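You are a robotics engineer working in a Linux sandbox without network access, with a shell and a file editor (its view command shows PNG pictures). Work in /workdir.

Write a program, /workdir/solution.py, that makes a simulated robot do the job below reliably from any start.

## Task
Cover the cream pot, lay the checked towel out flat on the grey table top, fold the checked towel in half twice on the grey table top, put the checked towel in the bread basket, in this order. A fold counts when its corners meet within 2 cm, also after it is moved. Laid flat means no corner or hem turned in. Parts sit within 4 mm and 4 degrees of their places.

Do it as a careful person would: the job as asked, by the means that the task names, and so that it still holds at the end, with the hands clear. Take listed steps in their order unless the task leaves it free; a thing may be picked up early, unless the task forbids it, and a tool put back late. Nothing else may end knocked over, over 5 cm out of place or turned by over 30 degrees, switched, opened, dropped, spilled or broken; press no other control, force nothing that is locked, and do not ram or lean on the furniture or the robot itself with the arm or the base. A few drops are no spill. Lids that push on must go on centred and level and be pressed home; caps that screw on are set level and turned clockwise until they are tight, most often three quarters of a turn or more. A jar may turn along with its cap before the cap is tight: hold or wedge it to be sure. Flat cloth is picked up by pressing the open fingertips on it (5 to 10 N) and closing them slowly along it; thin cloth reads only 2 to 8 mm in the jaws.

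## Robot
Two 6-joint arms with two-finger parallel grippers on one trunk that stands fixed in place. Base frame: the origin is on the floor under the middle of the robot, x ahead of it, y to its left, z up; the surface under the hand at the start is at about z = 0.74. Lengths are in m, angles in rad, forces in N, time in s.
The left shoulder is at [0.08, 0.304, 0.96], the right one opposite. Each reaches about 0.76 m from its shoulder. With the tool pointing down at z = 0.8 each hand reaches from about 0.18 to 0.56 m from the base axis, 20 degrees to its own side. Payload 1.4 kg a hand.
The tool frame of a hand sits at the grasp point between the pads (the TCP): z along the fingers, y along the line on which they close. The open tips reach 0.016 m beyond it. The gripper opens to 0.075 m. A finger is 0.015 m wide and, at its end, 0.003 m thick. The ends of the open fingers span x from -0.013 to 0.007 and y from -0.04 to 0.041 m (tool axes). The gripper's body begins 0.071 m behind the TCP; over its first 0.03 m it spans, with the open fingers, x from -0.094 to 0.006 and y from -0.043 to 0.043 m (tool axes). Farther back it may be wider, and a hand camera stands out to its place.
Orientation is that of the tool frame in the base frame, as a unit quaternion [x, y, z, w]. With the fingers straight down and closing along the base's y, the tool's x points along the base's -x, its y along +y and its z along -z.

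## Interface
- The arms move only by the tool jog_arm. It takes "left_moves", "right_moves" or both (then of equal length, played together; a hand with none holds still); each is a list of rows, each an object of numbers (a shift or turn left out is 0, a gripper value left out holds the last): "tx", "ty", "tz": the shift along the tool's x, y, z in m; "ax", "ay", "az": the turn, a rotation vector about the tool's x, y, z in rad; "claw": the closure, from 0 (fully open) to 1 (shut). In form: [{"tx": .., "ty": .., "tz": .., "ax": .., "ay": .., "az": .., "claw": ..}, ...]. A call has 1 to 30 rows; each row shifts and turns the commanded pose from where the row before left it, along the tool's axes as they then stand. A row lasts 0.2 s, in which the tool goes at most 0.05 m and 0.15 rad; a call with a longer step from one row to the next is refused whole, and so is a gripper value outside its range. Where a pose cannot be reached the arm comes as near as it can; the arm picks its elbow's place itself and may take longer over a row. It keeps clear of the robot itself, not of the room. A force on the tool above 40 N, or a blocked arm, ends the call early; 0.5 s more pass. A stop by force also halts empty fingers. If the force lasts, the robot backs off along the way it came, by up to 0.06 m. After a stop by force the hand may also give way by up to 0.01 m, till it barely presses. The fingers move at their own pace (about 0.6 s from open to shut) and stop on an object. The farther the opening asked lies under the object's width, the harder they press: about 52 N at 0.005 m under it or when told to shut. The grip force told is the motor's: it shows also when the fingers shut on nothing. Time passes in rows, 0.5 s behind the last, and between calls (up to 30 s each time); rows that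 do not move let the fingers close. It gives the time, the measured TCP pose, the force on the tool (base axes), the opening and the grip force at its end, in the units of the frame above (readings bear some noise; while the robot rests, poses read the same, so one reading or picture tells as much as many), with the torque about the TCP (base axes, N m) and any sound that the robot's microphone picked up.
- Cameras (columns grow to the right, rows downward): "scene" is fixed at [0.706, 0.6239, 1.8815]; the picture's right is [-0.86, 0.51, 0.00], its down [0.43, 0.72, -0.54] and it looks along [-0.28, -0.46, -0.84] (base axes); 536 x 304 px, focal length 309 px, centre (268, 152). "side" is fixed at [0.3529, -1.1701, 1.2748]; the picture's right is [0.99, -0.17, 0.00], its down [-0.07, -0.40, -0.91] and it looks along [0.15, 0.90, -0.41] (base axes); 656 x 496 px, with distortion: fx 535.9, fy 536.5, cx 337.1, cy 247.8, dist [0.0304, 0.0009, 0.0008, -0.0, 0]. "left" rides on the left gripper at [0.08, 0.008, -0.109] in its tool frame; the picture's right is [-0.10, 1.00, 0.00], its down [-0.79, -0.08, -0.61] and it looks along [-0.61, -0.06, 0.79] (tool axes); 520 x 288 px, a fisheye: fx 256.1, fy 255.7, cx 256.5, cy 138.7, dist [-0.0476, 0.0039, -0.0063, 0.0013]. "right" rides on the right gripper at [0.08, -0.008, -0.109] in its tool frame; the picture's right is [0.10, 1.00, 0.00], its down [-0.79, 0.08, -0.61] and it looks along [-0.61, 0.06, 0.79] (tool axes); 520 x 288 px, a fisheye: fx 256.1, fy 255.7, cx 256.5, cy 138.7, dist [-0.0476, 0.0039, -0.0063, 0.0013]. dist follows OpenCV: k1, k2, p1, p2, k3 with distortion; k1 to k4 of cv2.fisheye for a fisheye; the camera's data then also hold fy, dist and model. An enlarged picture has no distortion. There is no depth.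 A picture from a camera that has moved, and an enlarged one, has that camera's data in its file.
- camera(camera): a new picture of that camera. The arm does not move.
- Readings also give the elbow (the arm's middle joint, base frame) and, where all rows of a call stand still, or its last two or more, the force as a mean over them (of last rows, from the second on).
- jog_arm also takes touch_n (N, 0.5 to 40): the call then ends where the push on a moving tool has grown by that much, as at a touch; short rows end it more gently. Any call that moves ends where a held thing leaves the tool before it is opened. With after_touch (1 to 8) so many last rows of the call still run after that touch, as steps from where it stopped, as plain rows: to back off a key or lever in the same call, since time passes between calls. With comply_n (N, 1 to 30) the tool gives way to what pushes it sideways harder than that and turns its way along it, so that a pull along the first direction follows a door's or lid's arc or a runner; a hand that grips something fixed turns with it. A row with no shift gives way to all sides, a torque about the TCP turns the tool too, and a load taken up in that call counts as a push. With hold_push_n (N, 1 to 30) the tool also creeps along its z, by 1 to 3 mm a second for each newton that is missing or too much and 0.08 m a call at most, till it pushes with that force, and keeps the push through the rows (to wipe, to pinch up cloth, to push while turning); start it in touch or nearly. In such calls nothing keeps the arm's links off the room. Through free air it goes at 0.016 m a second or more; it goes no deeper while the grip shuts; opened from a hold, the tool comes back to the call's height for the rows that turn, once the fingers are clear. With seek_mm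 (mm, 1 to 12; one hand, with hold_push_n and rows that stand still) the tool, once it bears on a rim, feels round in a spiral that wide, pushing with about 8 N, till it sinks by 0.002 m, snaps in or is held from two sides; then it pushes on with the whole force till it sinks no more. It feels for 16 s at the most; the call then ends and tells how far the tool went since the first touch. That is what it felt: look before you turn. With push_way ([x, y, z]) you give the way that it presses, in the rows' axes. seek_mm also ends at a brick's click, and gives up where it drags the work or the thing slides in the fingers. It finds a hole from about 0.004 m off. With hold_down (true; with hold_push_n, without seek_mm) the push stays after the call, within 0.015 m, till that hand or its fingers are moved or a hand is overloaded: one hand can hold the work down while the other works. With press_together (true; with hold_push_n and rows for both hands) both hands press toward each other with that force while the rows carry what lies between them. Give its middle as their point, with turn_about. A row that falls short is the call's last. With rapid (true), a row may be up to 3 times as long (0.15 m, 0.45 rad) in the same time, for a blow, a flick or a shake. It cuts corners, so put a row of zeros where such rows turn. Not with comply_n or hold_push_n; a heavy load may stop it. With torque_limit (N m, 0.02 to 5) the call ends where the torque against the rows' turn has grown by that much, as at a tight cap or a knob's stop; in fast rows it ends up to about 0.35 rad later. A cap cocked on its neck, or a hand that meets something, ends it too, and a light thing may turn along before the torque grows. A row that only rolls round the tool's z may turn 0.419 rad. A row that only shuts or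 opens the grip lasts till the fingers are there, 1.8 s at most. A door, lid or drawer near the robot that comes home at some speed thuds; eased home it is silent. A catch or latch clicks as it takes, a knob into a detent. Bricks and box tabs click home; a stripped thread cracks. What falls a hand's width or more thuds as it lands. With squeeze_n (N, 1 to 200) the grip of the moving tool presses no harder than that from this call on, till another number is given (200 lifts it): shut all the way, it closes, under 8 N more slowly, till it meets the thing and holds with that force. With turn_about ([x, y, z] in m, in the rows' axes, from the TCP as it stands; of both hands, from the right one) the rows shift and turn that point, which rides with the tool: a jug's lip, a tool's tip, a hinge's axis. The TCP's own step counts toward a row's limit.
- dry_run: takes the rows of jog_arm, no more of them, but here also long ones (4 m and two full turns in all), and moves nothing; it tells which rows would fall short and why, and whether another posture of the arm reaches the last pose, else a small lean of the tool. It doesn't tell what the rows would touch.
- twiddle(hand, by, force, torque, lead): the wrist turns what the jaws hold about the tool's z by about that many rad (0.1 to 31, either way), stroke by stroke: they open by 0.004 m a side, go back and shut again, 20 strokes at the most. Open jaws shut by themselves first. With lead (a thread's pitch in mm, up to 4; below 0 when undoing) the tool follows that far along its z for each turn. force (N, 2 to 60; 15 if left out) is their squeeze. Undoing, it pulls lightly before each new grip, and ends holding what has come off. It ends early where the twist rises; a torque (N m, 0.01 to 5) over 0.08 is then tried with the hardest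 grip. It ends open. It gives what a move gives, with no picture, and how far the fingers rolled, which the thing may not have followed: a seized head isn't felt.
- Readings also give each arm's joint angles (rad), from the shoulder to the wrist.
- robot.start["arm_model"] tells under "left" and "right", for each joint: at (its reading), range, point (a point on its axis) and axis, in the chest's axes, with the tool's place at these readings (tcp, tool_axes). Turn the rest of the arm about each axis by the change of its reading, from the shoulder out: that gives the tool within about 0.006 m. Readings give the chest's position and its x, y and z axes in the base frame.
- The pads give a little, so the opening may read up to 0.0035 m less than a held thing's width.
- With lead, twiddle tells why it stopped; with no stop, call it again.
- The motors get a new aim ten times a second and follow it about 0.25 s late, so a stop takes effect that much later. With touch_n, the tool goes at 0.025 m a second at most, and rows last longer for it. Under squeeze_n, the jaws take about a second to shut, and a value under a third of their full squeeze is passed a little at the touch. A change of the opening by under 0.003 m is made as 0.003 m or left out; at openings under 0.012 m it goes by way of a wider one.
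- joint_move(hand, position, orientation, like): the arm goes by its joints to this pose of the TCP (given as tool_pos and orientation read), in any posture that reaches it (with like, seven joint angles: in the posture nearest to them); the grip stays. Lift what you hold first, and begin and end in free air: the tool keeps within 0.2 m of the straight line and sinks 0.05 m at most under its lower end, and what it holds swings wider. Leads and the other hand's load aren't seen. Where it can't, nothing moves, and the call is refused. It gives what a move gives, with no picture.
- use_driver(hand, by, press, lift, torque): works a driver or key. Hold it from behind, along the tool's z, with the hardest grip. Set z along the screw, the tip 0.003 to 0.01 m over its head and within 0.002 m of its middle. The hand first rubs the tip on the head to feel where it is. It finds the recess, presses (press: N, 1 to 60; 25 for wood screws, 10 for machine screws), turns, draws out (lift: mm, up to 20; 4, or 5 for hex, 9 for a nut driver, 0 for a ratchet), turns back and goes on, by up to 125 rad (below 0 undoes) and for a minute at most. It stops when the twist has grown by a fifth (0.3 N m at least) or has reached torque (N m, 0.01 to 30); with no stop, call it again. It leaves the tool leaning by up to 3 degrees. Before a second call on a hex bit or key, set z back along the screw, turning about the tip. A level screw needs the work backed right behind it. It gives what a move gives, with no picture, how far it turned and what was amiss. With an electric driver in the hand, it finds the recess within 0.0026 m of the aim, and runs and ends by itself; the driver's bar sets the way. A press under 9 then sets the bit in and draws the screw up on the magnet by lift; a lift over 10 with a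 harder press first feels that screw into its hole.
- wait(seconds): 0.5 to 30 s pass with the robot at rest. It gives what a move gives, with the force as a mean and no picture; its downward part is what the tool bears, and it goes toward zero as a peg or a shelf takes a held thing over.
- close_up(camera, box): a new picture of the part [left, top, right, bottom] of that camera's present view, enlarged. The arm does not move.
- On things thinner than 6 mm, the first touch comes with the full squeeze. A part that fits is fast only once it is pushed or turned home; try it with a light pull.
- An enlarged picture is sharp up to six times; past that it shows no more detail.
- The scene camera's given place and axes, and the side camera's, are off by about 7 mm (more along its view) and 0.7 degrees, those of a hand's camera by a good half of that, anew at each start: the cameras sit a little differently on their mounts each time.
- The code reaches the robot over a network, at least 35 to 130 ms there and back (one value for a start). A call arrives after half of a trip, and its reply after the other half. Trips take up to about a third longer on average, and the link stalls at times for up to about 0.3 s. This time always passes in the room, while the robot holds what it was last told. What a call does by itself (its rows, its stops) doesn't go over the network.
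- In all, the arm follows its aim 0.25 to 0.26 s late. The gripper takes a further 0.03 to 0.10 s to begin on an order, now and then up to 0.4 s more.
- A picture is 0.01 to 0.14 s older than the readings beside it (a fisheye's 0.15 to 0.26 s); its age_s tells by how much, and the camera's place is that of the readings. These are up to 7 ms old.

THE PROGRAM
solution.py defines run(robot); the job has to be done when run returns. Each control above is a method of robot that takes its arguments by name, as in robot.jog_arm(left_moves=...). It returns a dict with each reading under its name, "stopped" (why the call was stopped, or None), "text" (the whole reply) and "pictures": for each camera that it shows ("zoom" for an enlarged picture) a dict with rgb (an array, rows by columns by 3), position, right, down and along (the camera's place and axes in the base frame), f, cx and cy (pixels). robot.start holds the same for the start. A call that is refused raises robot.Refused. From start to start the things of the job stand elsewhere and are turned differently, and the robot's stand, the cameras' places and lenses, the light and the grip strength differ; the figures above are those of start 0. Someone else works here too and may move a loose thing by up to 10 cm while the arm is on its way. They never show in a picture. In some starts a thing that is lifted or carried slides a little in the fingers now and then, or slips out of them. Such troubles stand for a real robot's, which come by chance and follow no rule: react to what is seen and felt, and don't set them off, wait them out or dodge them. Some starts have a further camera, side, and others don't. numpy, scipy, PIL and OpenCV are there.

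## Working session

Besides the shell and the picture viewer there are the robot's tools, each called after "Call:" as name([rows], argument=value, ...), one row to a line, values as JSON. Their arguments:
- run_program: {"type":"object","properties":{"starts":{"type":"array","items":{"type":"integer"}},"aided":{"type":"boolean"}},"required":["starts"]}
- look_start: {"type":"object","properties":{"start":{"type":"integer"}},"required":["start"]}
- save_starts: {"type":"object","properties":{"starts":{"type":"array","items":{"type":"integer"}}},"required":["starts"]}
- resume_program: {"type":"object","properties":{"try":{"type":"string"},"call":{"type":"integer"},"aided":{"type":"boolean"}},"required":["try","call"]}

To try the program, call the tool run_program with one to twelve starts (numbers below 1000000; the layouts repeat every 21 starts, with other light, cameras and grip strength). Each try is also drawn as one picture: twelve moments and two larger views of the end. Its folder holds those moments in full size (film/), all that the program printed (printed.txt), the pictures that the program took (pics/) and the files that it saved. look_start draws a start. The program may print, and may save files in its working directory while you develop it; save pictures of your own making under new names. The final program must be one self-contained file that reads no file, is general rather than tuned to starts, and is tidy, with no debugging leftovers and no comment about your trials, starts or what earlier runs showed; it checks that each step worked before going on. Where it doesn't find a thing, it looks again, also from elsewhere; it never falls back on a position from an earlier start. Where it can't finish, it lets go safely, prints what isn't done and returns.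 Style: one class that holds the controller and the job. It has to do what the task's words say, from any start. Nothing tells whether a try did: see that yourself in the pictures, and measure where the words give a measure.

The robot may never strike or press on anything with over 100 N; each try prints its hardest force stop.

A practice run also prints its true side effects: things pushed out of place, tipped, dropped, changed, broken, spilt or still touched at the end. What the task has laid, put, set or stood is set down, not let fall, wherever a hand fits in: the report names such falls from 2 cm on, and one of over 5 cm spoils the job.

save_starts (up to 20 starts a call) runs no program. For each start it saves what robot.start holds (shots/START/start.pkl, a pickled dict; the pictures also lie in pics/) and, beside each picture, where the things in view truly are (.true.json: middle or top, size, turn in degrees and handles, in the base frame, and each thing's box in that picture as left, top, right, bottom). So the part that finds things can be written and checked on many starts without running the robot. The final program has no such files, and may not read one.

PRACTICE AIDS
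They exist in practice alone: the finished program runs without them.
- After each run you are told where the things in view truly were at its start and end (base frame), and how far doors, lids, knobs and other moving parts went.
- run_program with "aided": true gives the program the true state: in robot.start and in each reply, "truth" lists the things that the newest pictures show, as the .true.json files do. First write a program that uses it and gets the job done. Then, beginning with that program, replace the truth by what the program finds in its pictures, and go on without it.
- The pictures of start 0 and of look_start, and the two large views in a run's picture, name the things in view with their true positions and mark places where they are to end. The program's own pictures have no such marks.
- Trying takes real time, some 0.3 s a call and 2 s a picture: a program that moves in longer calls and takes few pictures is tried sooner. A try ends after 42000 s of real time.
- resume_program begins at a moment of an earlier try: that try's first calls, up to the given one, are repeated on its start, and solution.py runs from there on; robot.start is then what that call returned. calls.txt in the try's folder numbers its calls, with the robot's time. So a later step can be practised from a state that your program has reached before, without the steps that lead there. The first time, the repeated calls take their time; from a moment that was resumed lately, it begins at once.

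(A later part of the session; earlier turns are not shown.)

```bash
cd /workdir; ls; ls src tmp | head -120
```

```text
__pycache__
build.sh
dev.py
mont.py
pics
runs
shots
solution.py
src
src_010
src_old
start0
tmp
src:
00_head.py
10_motion.py
20_camera.py
30_sight.py
40_towel.py
50_fold.py
devtail.py

tmp:
ba.py
ba0.pkl
ba1.pkl
ba2.py
ba3.py
base.py
cur.py
d1.py
e1.py
e2.py
e3.py
j.py
k1.py
k2.py
kin0.py
kin1.py
lay.py
ls_truth.py
m.png
m1.png
m2.png
ovl.py
p1.py
p2.py
p3.py
p4.py
p5.py
p6.py
p7.py
q1.py
q2.py
q3.py
q4.py
sub.py
t_cal.py
t_peak.py
truth.txt
z.py
```

```bash
cd /workdir; cat build.sh; cat src/00_head.py src/10_motion.py
```

```text
#!/bin/bash
cd /workdir; cat src/[0-9]*.py src/devtail.py "$@" > solution.py; python3 -m py_compile solution.py; date
"""Cover the cream pot, lay the towel out flat, fold it twice and put it in the bread basket.

A place of a hand is five numbers: x, y, z of its fingertips, the heading (the way its camera
faces, seen from above) and the lean of the fingers from straight down toward that heading.
"""
import itertools
from types import SimpleNamespace

import cv2
import numpy as np
from scipy import ndimage
from scipy.optimize import least_squares
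from scipy.spatial.transform import Rotation

HANDS = ("left", "right")
OTHER = {"left": "right", "right": "left"}
SIDE = {"left": 1.0, "right": -1.0}
UP = np.array([0.0, 0.0, 1.0])

# The robot.
SHOULDER = {"left": np.array([0.06, 0.3, 0.96]), "right": np.array([0.06, -0.3, 0.96])}
SHOULDER_OUT, UPPER_ARM, FOREARM, FOREARM_BEND, WRIST = 0.02, 0.264, 0.2522, 0.2402, 0.074
WRIST_TO_TCP = np.array([0.044, 0.0, 0.1663])
JOINT_LOW = np.array([-2.4, -1.4, 0.78, -1.42, -1.4, -1.95])
JOINT_HIGH = np.array([2.4, 1.95, 2.95, 1.42, 1.4, 1.95])
POINTING_DOWN = np.diag([-1.0, 1.0, -1.0])
FULL_OPENING = 0.075
FINGERTIP = np.array([0.003, 0.0, 0.016])
BULGES = np.array([[0.085, 0.0, -0.16], [0.085, 0.0, -0.11], [0.0, 0.06, -0.055], [0.0, -0.06, -0.055], [-0.044, 0.0, -0.24]])
UNDERSIDE = np.array([[x, y, z] for x, z in ((-0.094, -0.071), (-0.06, -0.065), (-0.03, -0.025), (0.0, -0.071), (0.1, -0.11))
                      for y in (-0.04, 0.0, 0.04)])
TRUNK_FRONT, TRUNK_TOP = 0.18, 0.93
WIDE_BOX = [100, 0, 420, 200]
FINGER_PEAKS = np.array([[0.0055, -0.0397, 0.016], [0.0055, 0.0397, 0.016]])

# The things.
TABLE_Z = 0.74
TOWEL_LONG, TOWEL_SHORT = 0.47, 0.33
INSET = 0.021
BASKET_HALF, BASKET_TOP = np.array([0.1525, 0.1175]), 0.785
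TABLE_HALF = np.array([0.345, 0.595])

# The map of the table: a grid of points in the base frame.
CELL = 0.002
GRID = np.stack(np.meshgrid(np.arange(0, 1, CELL), np.arange(-0.9, 0.9, CELL), indexing="ij"), -1)


def turn(vector):
    """Rotation matrix of a rotation vector."""
    return cv2.Rodrigues(np.asarray(vector, float))[0]


def turn_between(first, second):
    """Rotation vector, in the axes of the first orientation, that leads to the second."""
    return Rotation.from_matrix(first.T @ second).as_rotvec()


def norm(vectors):
    return np.linalg.norm(vectors, axis=-1)


def unit(vectors):
    return vectors / (norm(vectors)[..., None] + 1e-12)


def bearing(vector):
    return np.arctan2(vector[1], vector[0])


def way(angle):
    return np.array([np.cos(angle), np.sin(angle)])


def wrap(angle):
    return (angle + np.pi) % (2 * np.pi) - np.pi


def at_height(points, z):
    points = np.asarray(points, float)[..., :2]
    return np.concatenate([points, np.full(points.shape[:-1] + (1,), z)], -1)


def across(vector):
    return np.array([-vector[1], vector[0]])


def disc(radius):
    """A round window on the map."""
    return cv2.getStructuringElement(cv2.MORPH_ELLIPSE, (2 * round(radius / CELL) + 1,) * 2)


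def on_map(values, points):
    return ndimage.map_coordinates(values, np.moveaxis((points - GRID[0, 0]) / CELL, -1, 0), order=0)


def tool_pose(hand, joints):
    """Forward kinematics: position and axes of the tool."""
    swing, shoulder, elbow, pitch, sideways, roll = joints
    slopes = np.array([shoulder, shoulder + elbow - FOREARM_BEND, shoulder + elbow + pitch])
    links = np.array([UPPER_ARM, FOREARM, WRIST])
    plane = turn(swing * UP)
    axes = plane @ turn([0, slopes[2], 0]) @ turn([-sideways, 0, 0]) @ turn(roll * UP)
    wrist = plane @ [SHOULDER_OUT + links @ np.sin(slopes), 0, links @ np.cos(slopes)]
    return SHOULDER[hand] + wrist + axes @ WRIST_TO_TCP, axes


def joint_angles(hand, position, axes):
    """Inverse kinematics; beyond its reach the arm comes out straight."""
    wrist = position - axes @ WRIST_TO_TCP - SHOULDER[hand]
    swing = bearing(wrist)
    local = turn(-swing * UP) @ axes
    slope = np.arctan2(local[0, 2], local[2, 2]) % (2 * np.pi)
    unrolled = np.array([np.cos(slope), 0, -np.sin(slope)]) @ local
    out = np.hypot(*wrist[:2]) - SHOULDER_OUT - WRIST * np.sin(slope)
    high = wrist[2] - WRIST * np.cos(slope)
    bend = np.arccos(np.clip((out**2 + high**2 - UPPER_ARM**2 - FOREARM**2) / (2 * UPPER_ARM * FOREARM), -1, 1))
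    shoulder = np.arctan2(out, high) - np.arctan2(FOREARM * np.sin(bend), UPPER_ARM + FOREARM * np.cos(bend))
    elbow = bend + FOREARM_BEND
    return np.array([swing, shoulder, elbow, slope - shoulder - elbow,
                     np.arcsin(np.clip(local[1, 2], -1, 1)), -bearing(unrolled)])


def project(view, points):
    """Pixels at which points of the room appear in a view; points behind it land far outside."""
    x, y, z = np.moveaxis((np.asarray(points, float) - view["position"]) @ view["axes"], -1, 0)
    if view.get("model") == "fisheye":
        radius = np.hypot(x, y) + 1e-9
        angle = np.minimum(np.arctan2(radius, z), 1.4)
        scale = angle * np.polyval([*view["dist"][::-1], 1], angle**2) / radius
    else:
        scale = 1 / np.maximum(z, 1e-3)
    return np.stack([view["cx"] + view["f"] * x * scale, view["cy"] + view.get("fy", view["f"]) * y * scale], -1) - 0.5


def sight_lines(view, pixels):
    """Unit directions, in the camera's axes, in which pixels look."""
    flat = (np.asarray(pixels, float) + 0.5 - [view["cx"], view["cy"]]) / [view["f"], view.get("fy", view["f"])]
    radius = norm(flat)[..., None]
    angle = np.arctan(radius)
    if view.get("model") == "fisheye":
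        for _ in range(8):
            angle = radius / np.polyval([*view["dist"][::-1], 1], angle**2)
    return np.concatenate([unit(flat) * np.sin(angle), np.cos(angle)], -1)


class TowelJob:
    """The controller of both arms and the job that it does with them."""

    def __init__(self, robot):
        self.robot = robot
        self.state = robot.start
        self.joint_error = {hand: np.zeros(6) for hand in HANDS}
        self.base_error = {hand: np.zeros(3) for hand in HANDS}
        self.aimed = {hand: self.reading(hand) for hand in HANDS}
        self.place = {hand: np.r_[position + axes @ FINGERTIP, bearing(-axes[:, 0]), 0]
                      for hand, (position, axes) in self.aimed.items()}
        self.table_middle, self.table_turn, self.pot, self.basket = None, 0.0, None, None
        self.told_mount, self.mount, self.grips = {}, {}, {}
        for hand, (position, axes) in self.aimed.items():
            picture = robot.start["pictures"][hand]
            self.told_mount[hand] = self.mount[hand] = (
                (picture["position"] - position) @ axes,
                axes.T @ np.c_[picture["right"], picture["down"], picture["along"]])

    def reading(self, hand):
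        return (np.array(self.state[hand + "_tool_pos"]),
                Rotation.from_quat(self.state[hand + "_orientation"]).as_matrix())

    def opening(self, hand):
        return self.state[hand + "_grip_width"]

    def corrected(self, hand, position, axes, sign=1):
        """The true pose for a reading of the tool or, with sign -1, the reading for a true pose."""
        shift = self.base_error[hand]
        joints = joint_angles(hand, position - shift * (sign < 0), axes)
        moved, axes = tool_pose(hand, joints + sign * self.joint_error[hand])
        return position + moved - tool_pose(hand, joints)[0] + sign * shift, axes

    def pose(self, hand):
        return self.corrected(hand, *self.reading(hand))

    def fingertips(self, hand):
        position, axes = self.pose(hand)
        return position + axes @ FINGERTIP

    def in_reach(self, hand, point, axes):
        """Whether the fingertips can be at a point with the joints in range and the hand clear of things."""
        position = point - axes @ FINGERTIP - self.base_error[hand]
        joints = joint_angles(hand, position, axes) - self.joint_error[hand]
        bulges = position + BULGES @ axes.T
        underside = np.maximum(point, [-9, -9, TABLE_Z]) + (UNDERSIDE - FINGERTIP) @ axes.T
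        return bool((joints > JOINT_LOW).all() and (joints < JOINT_HIGH).all()
                    and (bulges[:, 0] + np.maximum(bulges[:, 2] - TRUNK_TOP, 0) > TRUNK_FRONT).all()
                    and (underside[:, 2] > self.skyline(underside)).all())

    def skyline(self, points):
        """How high the covered pot and the basket's rim stand at some points, with a margin."""
        heights = np.zeros(len(points))
        if self.pot is not None:
            heights = np.interp(norm(points[:, :2] - self.pot[:2]), [0.025, 0.05, 0.07], [0.845, 0.822, 0.7])
        if self.basket is not None:
            heights = np.maximum(heights, (abs(self.off_basket(points)) < 0.02) * (BASKET_TOP + 0.005))
        return heights

    def off_basket(self, points):
        """How far points lie outside the basket's rim, seen from above."""
        along = way(self.basket[2])
        return (abs((points[..., :2] - self.basket[:2]) @ np.c_[along, across(along)]) - BASKET_HALF).max(-1)

    def orientation(self, hand, place, slack=2.0):
        """The tool's axes at a place, tilted by up to slack outward or toward the trunk as the reach needs."""
        axes = turn(place[3] * UP) @ turn([0, -place[4], 0]) @ POINTING_DOWN
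        outward = np.r_[way(bearing(place[:2] - SHOULDER[hand][:2]) - np.pi / 2), 0]
        for extra in np.arange(0, slack + 0.01, 0.025):
            for tilted in (turn(outward * extra) @ axes, turn([0, min(extra, 0.8), 0]) @ axes):
                if self.in_reach(hand, place[:3], tilted):
                    return tilted
        return None

    def tilt_needed(self, hand, place):
        axes = self.orientation(hand, place)
        return np.inf if axes is None else np.arccos(np.clip(-axes[2, 2], -1, 1))

    def command(self, hand, place):
        """The reading of the tool that puts the hand at a place."""
        axes = self.orientation(hand, place)
        if axes is None:
            raise RuntimeError(f"the {hand} hand cannot reach {place[:3].round(2)}")
        return self.corrected(hand, place[:3] - axes @ FINGERTIP, axes, -1)

    def move(self, routes, pace=0.048, claw=None, rest=0, **options):
        """Take one or both hands, in step, along lists of places."""
        routes = {hand: np.vstack([self.place[hand], route]) for hand, route in routes.items()}
        legs = np.diff(list(routes.values()), axis=1)
        counts = np.maximum(norm(legs[..., :3]) / pace, norm(legs[..., 3:]) / 0.135).max(0).astype(int) + 1
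        marks = np.concatenate([leg + np.arange(1, count + 1) / count for leg, count in enumerate(counts)])
        paths = {}
        for hand, route in routes.items():
            places = np.array([np.interp(marks, range(len(route)), column) for column in route.T]).T
            paths[hand] = [self.command(hand, place) for place in places]
            paths[hand] += paths[hand][-1:] * rest
        for hand, route in routes.items():
            self.place[hand] = route[-1].copy()
        self.follow(paths, claw, **options)

    def follow(self, paths, claw=None, **options):
        """Send poses, in terms of the readings, as rows; claw is one closure or one for each pose."""
        count = len(next(iter(paths.values())))
        claws = [None] * count if claw is None else np.broadcast_to(claw, count)
        rows = {hand: [] for hand in paths}
        for index in range(count):
            steps = {hand: (path[index][0] - self.aimed[hand][0], turn_between(self.aimed[hand][1], path[index][1]))
                     for hand, path in paths.items()}
            parts = int(max(max(norm(shift) / 0.0498, norm(spin) / 0.148) for shift, spin in steps.values())) + 1
            for hand, (shift, spin) in steps.items():
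                for part in range(parts):
                    step = np.r_[shift @ self.aimed[hand][1] @ turn(spin * part / parts), spin] / parts
                    row = dict(zip(("tx", "ty", "tz", "ax", "ay", "az"), step.round(6).tolist()))
                    rows[hand].append(row if claws[index] is None else {**row, "claw": float(claws[index])})
                self.aimed[hand] = paths[hand][index]
        for first in range(0, len(rows[hand]), 30):
            self.state = self.robot.jog_arm(**{hand + "_moves": rows[hand][first:first + 30] for hand in rows}, **options)
            if self.state["stopped"] or "out of reach" in self.state["text"]:
                for hand in paths:
                    self.take_stock(hand)
                raise RuntimeError(f"a move fell short ({self.state['stopped'] or 'out of reach'})")
        for hand in paths:
            if self.place[hand][2] > TABLE_Z:
                self.track(hand)

    def take_stock(self, hand):
        """Start anew from where a hand has come to rest."""
        axes = self.pose(hand)[1]
        outward = bearing(self.fingertips(hand)[:2] - SHOULDER[hand][:2])
        heading = outward + wrap(bearing(axes[:, 1]) - np.pi / 2 - outward)
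        self.aimed[hand] = self.reading(hand)
        self.place[hand] = np.r_[self.fingertips(hand), heading, np.arctan2(axes[:2, 2] @ way(heading), -axes[2, 2])]

    def track(self, hand):
        """Draw the believed command toward the reading: sag and pressing set the two apart unseen."""
        position, axes = self.reading(hand)
        shift, spin = self.aimed[hand][0] - position, turn_between(axes, self.aimed[hand][1])
        self.aimed[hand] = (position + np.clip(0.8 * shift, -0.005, 0.005), axes @ turn(np.clip(0.8 * spin, -0.02, 0.02)))

    def settle(self, hands, within=0.002, tries=3):
        """Make up for the joints' friction till the hands are at their places."""
        for _ in range(tries):
            paths = {}
            for hand in hands:
                wanted, (position, axes) = self.command(hand, self.place[hand]), self.reading(hand)
                if norm(wanted[0] - position) > within:
                    paths[hand] = [(self.aimed[hand][0] + wanted[0] - position,
                                    wanted[1] @ axes.T @ self.aimed[hand][1])] * 2
            if not paths:
                return
            self.follow(paths)

    def lower(self, hand, step, **options):
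        """Go down by a step in short rows, keeping what settling has made up."""
        position, axes = self.aimed[hand]
        self.place[hand][:3] += step
        shares = np.linspace(0, 1, int(norm(step) / 0.012) + 2)[1:]
        self.follow({hand: [(position + share * step, axes) for share in shares]}, **options)

    def lift(self, hands, height, **options):
        self.move({hand: [self.place[hand] + [0, 0, height, 0, 0]] for hand in hands}, **options)

    def grip(self, hands, width, **options):
        self.follow({hand: [self.aimed[hand]] for hand in hands}, 1 - width / FULL_OPENING, **options)

    def spot(self, ahead, aside):
        """A point on the table, measured from its middle away from the robot and to the left."""
        return self.table_middle + ahead * way(self.table_turn) + aside * across(way(self.table_turn))

    def on_table(self, points):
        """The reverse of spot."""
        return (points[..., :2] - self.table_middle) @ np.c_[way(self.table_turn), across(way(self.table_turn))]

    def station(self, hand, ahead, aside, height, heading=None, lean=0.0):
        """A place over the table; with no heading the hand faces away from its shoulder."""
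        point = self.spot(ahead, aside)
        heading = bearing(point - SHOULDER[hand][:2]) if heading is None else self.table_turn + heading
        return np.r_[point, TABLE_Z + height, heading, lean]

    def park(self, hand):
        """Take an empty hand up and out of the other's way."""
        aside = np.r_[0.3, 0.42 * SIDE[hand], 1.02, 0.3 * SIDE[hand], 0.2]
        self.move({hand: [self.raised(hand), aside]}, claw=0)

    def raised(self, hand):
        """The place over a hand at which it is clear of everything on the table."""
        return np.maximum(self.place[hand], [-9, -9, TABLE_Z + 0.13, -9, -9])
```

```bash
cd /workdir; cat src/20_camera.py src/30_sight.py src/devtail.py
```

```text
    # ------------------------------------------------------------------ cameras and their calibration

    def view_of(self, camera, picture):
        """A picture with its camera's pose, corrected if the camera rides on a hand."""
        view = dict(picture, camera=camera, axes=np.c_[picture["right"], picture["down"], picture["along"]])
        if camera in HANDS:
            offset, tilt = self.told_mount[camera]
            axes = Rotation.from_matrix(view["axes"] @ tilt.T).as_matrix()
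            view.update(reading=(view["position"] - axes @ offset, axes), opening=self.opening(camera))
            self.locate(view)
        return view

    def locate(self, view):
        position, axes = view["tool"] = self.corrected(view["camera"], *view["reading"])
        offset, tilt = self.mount[view["camera"]]
        view.update(position=position + axes @ offset, axes=axes @ tilt)

    def look(self, camera, box=None):
        if box is None:
            return self.view_of(camera, self.robot.camera(camera=camera)["pictures"][camera])
        return self.view_of(camera, self.robot.close_up(camera=camera, box=box)["pictures"]["zoom"])

    @staticmethod
    def gripper_in(views):
        """What stays dark in all of a hand's views: its own gripper and the rim of the lens."""
        light = np.percentile([view["rgb"].max(2) for view in views], 80, axis=0)
        return light < 0.62 * np.median(light[:90, 130:390])

    @staticmethod
    def finger_peaks(gripper):
        """The two pixels at which the open fingers end."""
        labels = ndimage.label(gripper)[0]
        rows, columns = np.nonzero(labels[:200, 120:400] == np.bincount(labels[gripper]).argmax())
        peaks = []
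        for half in (columns < 140, columns >= 140):
            top = half & (rows <= rows[half].min() + 1)
            peaks.append([120 + columns[top].mean(), rows[half].min() - 0.5])
        return np.array(peaks)

    @staticmethod
    def matches(views, grippers):
        """Rows of two views' numbers and their sight lines to one and the same feature."""
        sift = cv2.SIFT_create(900, contrastThreshold=0.015)
        features = []
        for view in views:
            grey = cv2.resize(cv2.cvtColor(view["rgb"], cv2.COLOR_RGB2GRAY), None, fx=2, fy=2, interpolation=cv2.INTER_CUBIC)
            free = ~ndimage.binary_dilation(grippers[view["camera"]], iterations=5)
            points, marks = sift.detectAndCompute(grey, cv2.resize(free.astype(np.uint8), None, fx=2, fy=2))
            pixels = (np.array([point.pt for point in points]) - 0.75) / 2
            features.append((sight_lines(view, pixels), np.sqrt(marks / marks.sum(1, keepdims=True))))
        rows = []
        for first, second in itertools.combinations(range(len(views)), 2):
            (lines, marks), (other_lines, other_marks) = features[first], features[second]
            unlike = 1 - marks @ other_marks.T
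            best, two = unlike.argmin(1), np.partition(unlike, 1, axis=1)
            sure = np.flatnonzero((two[:, 0] < 0.52 * two[:, 1]) & (unlike.argmin(0)[best] == np.arange(len(best))))
            if len(sure) >= 8:
                rows += [np.r_[first, second, lines[k], other_lines[best[k]]] for k in sure[::len(sure) // 60 + 1]]
        return np.array(rows).reshape(-1, 8)

    def calibrate(self, views):
        """Fit the joints' zero errors and the cameras' mounts so that sight lines to a feature meet.

        Returns the number of features that agree in the end.
        """
        own = {hand: [view for view in views if view["camera"] == hand] for hand in HANDS}
        grippers = {hand: self.gripper_in(own[hand]) for hand in HANDS}
        peaks = {hand: self.finger_peaks(grippers[hand]) for hand in HANDS}
        pairs = self.matches(views, grippers)
        first, second = pairs[:, :2].astype(int).T
        spread = np.r_[0.005, 0.01, 0.01, 0.05, 0.05, 0.05, [0.02] * 3, [0.003] * 3, [0.005] * 3]

        def misses(guess):
            for hand, errors in zip(HANDS, guess.reshape(2, -1) * spread):
                self.joint_error[hand], self.base_error[hand] = errors[:6], errors[6:9]
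                self.mount[hand] = self.told_mount[hand][0] + errors[9:12], self.told_mount[hand][1] @ turn(errors[12:])
            for view in views:
                self.locate(view)
            places, axes = (np.array([view[key] for view in views]) for key in ("position", "axes"))
            one = np.einsum("nij,nj->ni", axes[first], pairs[:, 2:5])
            two = np.einsum("nij,nj->ni", axes[second], pairs[:, 5:8])
            base = unit(places[second] - places[first])
            across = np.cross(base, one)
            return (across * two).sum(1) / np.hypot(norm(across), norm(np.cross(base, two))) * views[0]["f"]

        def cost(guess, scale):
            miss = misses(guess)
            terms = [0.6 * np.sign(miss) * np.sqrt(np.log1p((miss / scale)**2)), guess]
            for hand in HANDS:
                view = own[hand][0]
                seen = project(view, view["tool"][0] + FINGER_PEAKS @ view["tool"][1].T) - peaks[hand]
                drift = np.mean([view["tool"][0] - view["reading"][0] for view in own[hand]], 0)
                terms += [3 * np.tanh(seen.ravel() / 6) * 2, drift / 0.002]
            return np.concatenate(terms)

        guess = np.zeros(2 * len(spread))
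        for scale in (8, 2, 0.6):
            guess = least_squares(cost, guess, args=(scale,), max_nfev=7).x
        return int((abs(misses(guess)) < 1).sum())

    def survey(self):
        """Look over the table from several postures with both hands, and calibrate on these views."""
        views = []
        for x, y, z, heading, lean in ((0.30, 0.30, 1.06, -0.2, 0.25), (0.43, 0.17, 1.07, -0.5, 0.6),
                                       (0.43, 0.14, 0.93, 0.1, 0.3), (0.41, 0.33, 0.93, -0.7, 0.3),
                                       (0.29, 0.22, 0.94, -0.3, 0.35), (0.33, 0.22, 0.99, 0.1, 0.0)):
            self.move({hand: [[x, y * SIDE[hand], z, heading * SIDE[hand], lean]] for hand in HANDS}, claw=0, rest=2)
            views += [self.look(hand) for hand in HANDS]
        self.calibrate(views)
        return views

    # ------------------------------------------------------------------ seeing the towel

    def hidden(self, view):
        """The pixels of a hand's view that show its own gripper or the pot."""
        height, width = view["rgb"].shape[:2]
        position, axes = view["tool"]
        lines = sight_lines(view, np.stack(np.meshgrid(np.arange(width), np.arange(height)), -1)) @ view["axes"].T @ axes
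        lens = (view["position"] - position) @ axes
        hits = lens + lines * (FINGERTIP[2] - lens[2]) / np.maximum(lines[..., 2:], 0.01)
        back, aside = 0.01 - hits[..., 0], abs(hits[..., 1]) - view["opening"] / 2
        mask = ((back > 0) & (aside > -0.004 - 0.1 * back) & (aside < 0.007 + 0.8 * back) | (back > 0.09)).astype(np.uint8)
        if self.pot is not None:
            ring = self.pot[:2] + 0.046 * way(np.linspace(0, 2 * np.pi, 16)).T
            pixels = project(view, np.vstack([at_height(ring, TABLE_Z), at_height(ring, TABLE_Z + 0.095)]))
            if abs(pixels).max() < 2000:
                cv2.fillConvexPoly(mask, cv2.convexHull(pixels.astype(np.int32)), 1)
        return mask

    def from_above(self, views):
        """A map of the table's log colours, less those of its bare top, and where they were seen."""
        points = at_height(GRID, TABLE_Z)
        inside = (abs(self.on_table(GRID)) < TABLE_HALF + 0.03).all(-1)
        colours, nearest = np.zeros(points.shape, np.float32), np.full(inside.shape, 0.8)
        for view in views:
            pixels = project(view, points).astype(np.float32)
            logs = np.log(cv2.GaussianBlur(view["rgb"].astype(np.float32), (0, 0), 1.2) + 6)
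            logs = cv2.remap(logs, pixels, None, cv2.INTER_LINEAR, borderMode=cv2.BORDER_REPLICATE)
            seen = inside & (cv2.remap(1 - self.hidden(view), pixels, None, cv2.INTER_NEAREST) > 0)
            seen &= logs.max(-1) > np.median(logs[seen]) - 0.9
            blue = logs[..., 2] - logs[..., 0]
            change = cv2.blur(abs(blue - cv2.blur(blue, (15, 15))), (9, 9))
            bare = seen & (change <= np.percentile(change[seen], 15))
            distance = norm(points - view["position"])
            better = seen & (distance < nearest)
            colours[better], nearest[better] = logs[better] - np.median(logs[bare], axis=0), distance[better]
        return colours, nearest < 0.8

    def towel_in(self, views):
        """The towel's outline on the map, with its area, its corners and the lie of its checks."""
        colours, seen = self.from_above(views)
        tint, blue = colours @ [0.75, -2, 1.25], colours @ [-1, 0, 1]
        stripes = cv2.morphologyEx(((tint > 0.05) & (blue > 0.02)).astype(np.uint8), cv2.MORPH_OPEN, disc(0.002))
        white = (blue < -0.04) & (blue > -0.3) & (colours[..., 0] > -0.1) & (cv2.dilate(stripes, disc(0.016)) > 0)
        white &= (abs(self.on_table(GRID)) < TABLE_HALF - 0.004).all(-1)
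        mask = cv2.morphologyEx(stripes, cv2.MORPH_CLOSE, disc(0.014)) | white
        mask = cv2.morphologyEx(cv2.morphologyEx(mask, cv2.MORPH_CLOSE, disc(0.004)), cv2.MORPH_OPEN, disc(0.002))
        labels = ndimage.label(ndimage.binary_fill_holes(mask))[0]
        votes = np.bincount(labels[(blue > 0.3) & (labels > 0)], minlength=1)
        if votes.max() < 40:
            raise RuntimeError("the towel is not in view")
        mask = labels == votes.argmax()
        along, both, aside = (ndimage.gaussian_filter(np.clip(tint, -0.1, 0.3), 2.5, order) for order in ((2, 0), (1, 1), (0, 2)))
        bend = (along - aside + 2j * both) * mask
        weave = ndimage.gaussian_filter(bend**2, 6) / (ndimage.gaussian_filter(abs(bend)**2, 6) + 1e-7)
        towel = SimpleNamespace(mask=mask, seen=seen, colours=colours, weave=weave, points=GRID[mask],
                                area=mask.sum() * CELL**2 / (TOWEL_LONG * TOWEL_SHORT))
        towel.corners = self.corners_of(towel)
        return towel

    def corners_of(self, towel):
        """The points of an outline, each with its tip, the way into the cloth and how like a hemmed corner it is."""
        window = disc(0.03).astype(np.float32)
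        share = cv2.filter2D((towel.mask | ~towel.seen).astype(np.float32), -1, window / window.sum())
        share = np.where(towel.mask & ~ndimage.binary_erosion(towel.mask), share, 1)
        corners = []
        for index in np.argwhere((share < 0.39) & (share == ndimage.minimum_filter(share, 21))):
            tip = GRID[tuple(index)]
            inward = unit(towel.points[norm(towel.points - tip) < 0.04].mean(0) - tip)
            weave = on_map(towel.weave, tip + np.outer([0.025, 0.04, 0.055], inward)).mean()
            likeness = -(weave * np.exp(-4j * bearing(inward))).real - 10 * max(abs(share[tuple(index)] - 0.26) - 0.02, 0)
            free = self.off_basket(tip) > 0.025 and (abs(self.on_table(tip + 0.02 * inward)) < TABLE_HALF).all()
            if free and all(norm(corner.tip - tip) > 0.02 for corner in corners):
                corners.append(SimpleNamespace(tip=tip, inward=inward, likeness=likeness))
        return corners

    def overlook(self, hands=HANDS, aside=None):
        """Look down on the working part of the table, or with one hand on what lies aside."""
        aside = self.centre if aside is None else aside
        places = {hand: self.station(hand, -0.24, aside + 0.17 * SIDE[hand], 0.32, -0.85 * SIDE[hand], 0.15) for hand in hands}
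        self.move({hand: [self.raised(hand), places[hand]] for hand in hands}, claw=0, rest=2)
        return self.towel_in([self.look(hand, WIDE_BOX) for hand in hands])

    @staticmethod
    def rectangle_of(towel):
        """The corners of the rectangle round the towel, and how far the cloth stays off each."""
        box = cv2.boxPoints(cv2.minAreaRect(towel.points.astype(np.float32))).astype(float)
        return box, np.array([norm(towel.points - corner).min() for corner in box])


# ======== development harness
import pickle, sys, time, traceback
np.set_printoptions(precision=3, suppress=True, linewidth=200)
class Logged:
    def __init__(s, robot):
        s._r = robot; s.start = robot.start; s.Refused = robot.Refused; s.log = [('start', {}, robot.start)]; s.th = {}; s.t0 = time.time(); s.t = 0
        s.note(robot.start)
    def note(s, r):
        for t in r.get('truth', []): s.th[t['name']] = t
        s.t = r.get('time_s', s.t)
    def __getattr__(s, n):
        def f(**k):
            r = getattr(s._r, n)(**k); s.log.append((n, k, r)); s.note(r)
            odd = [q + ': ' + str(v)[:150] for q, v in r.items() if 'reach' in q or q == 'stopped' and v or 'sound' in q or 'heard' in q]
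            if odd: s.say('!!', *odd)
            return r
        return f
    def say(s, *a): print('[%d %.0fs %.0fr]' % (len(s.log) - 1, s.t, time.time() - s.t0), *a, flush=True)
    def towel(s, tag=''):
        t = s.th.get('checked towel')
        if t: s.say(tag, 'towel', np.array(t['own_corners']).tolist(), t['lies_open'], t['top_z']); return np.array(t['own_corners'])
def dev_zoom(J, cam, P, rad):
    if cam not in J.robot.start.get('pictures', {}): v = J.look(cam)
    else: v = J.view_of(cam, J.robot.start['pictures'][cam])
    H, W = v['rgb'].shape[:2]; u = project(v, P); d = rad * v['f'] / norm(np.array(P) - v['position']); u = np.clip(u, 5, [W - 5, H - 5])
    return J.look(cam, [int(max(0, u[0] - d)), int(max(0, u[1] - d)), int(min(W, u[0] + d)), int(min(H, u[1] + d))])
def run(robot):
    out = sys.stdout; sys.stdout = open('out.txt', 'w'); R = Logged(robot)
    try: experiment(R)
    except Exception: traceback.print_exc(file=sys.stdout); print(traceback.format_exc()[-80:], file=out)
    finally: R.say('end'); sys.stdout.close(); sys.stdout = out; pickle.dump(R.log, open('log.pkl', 'wb'))
```

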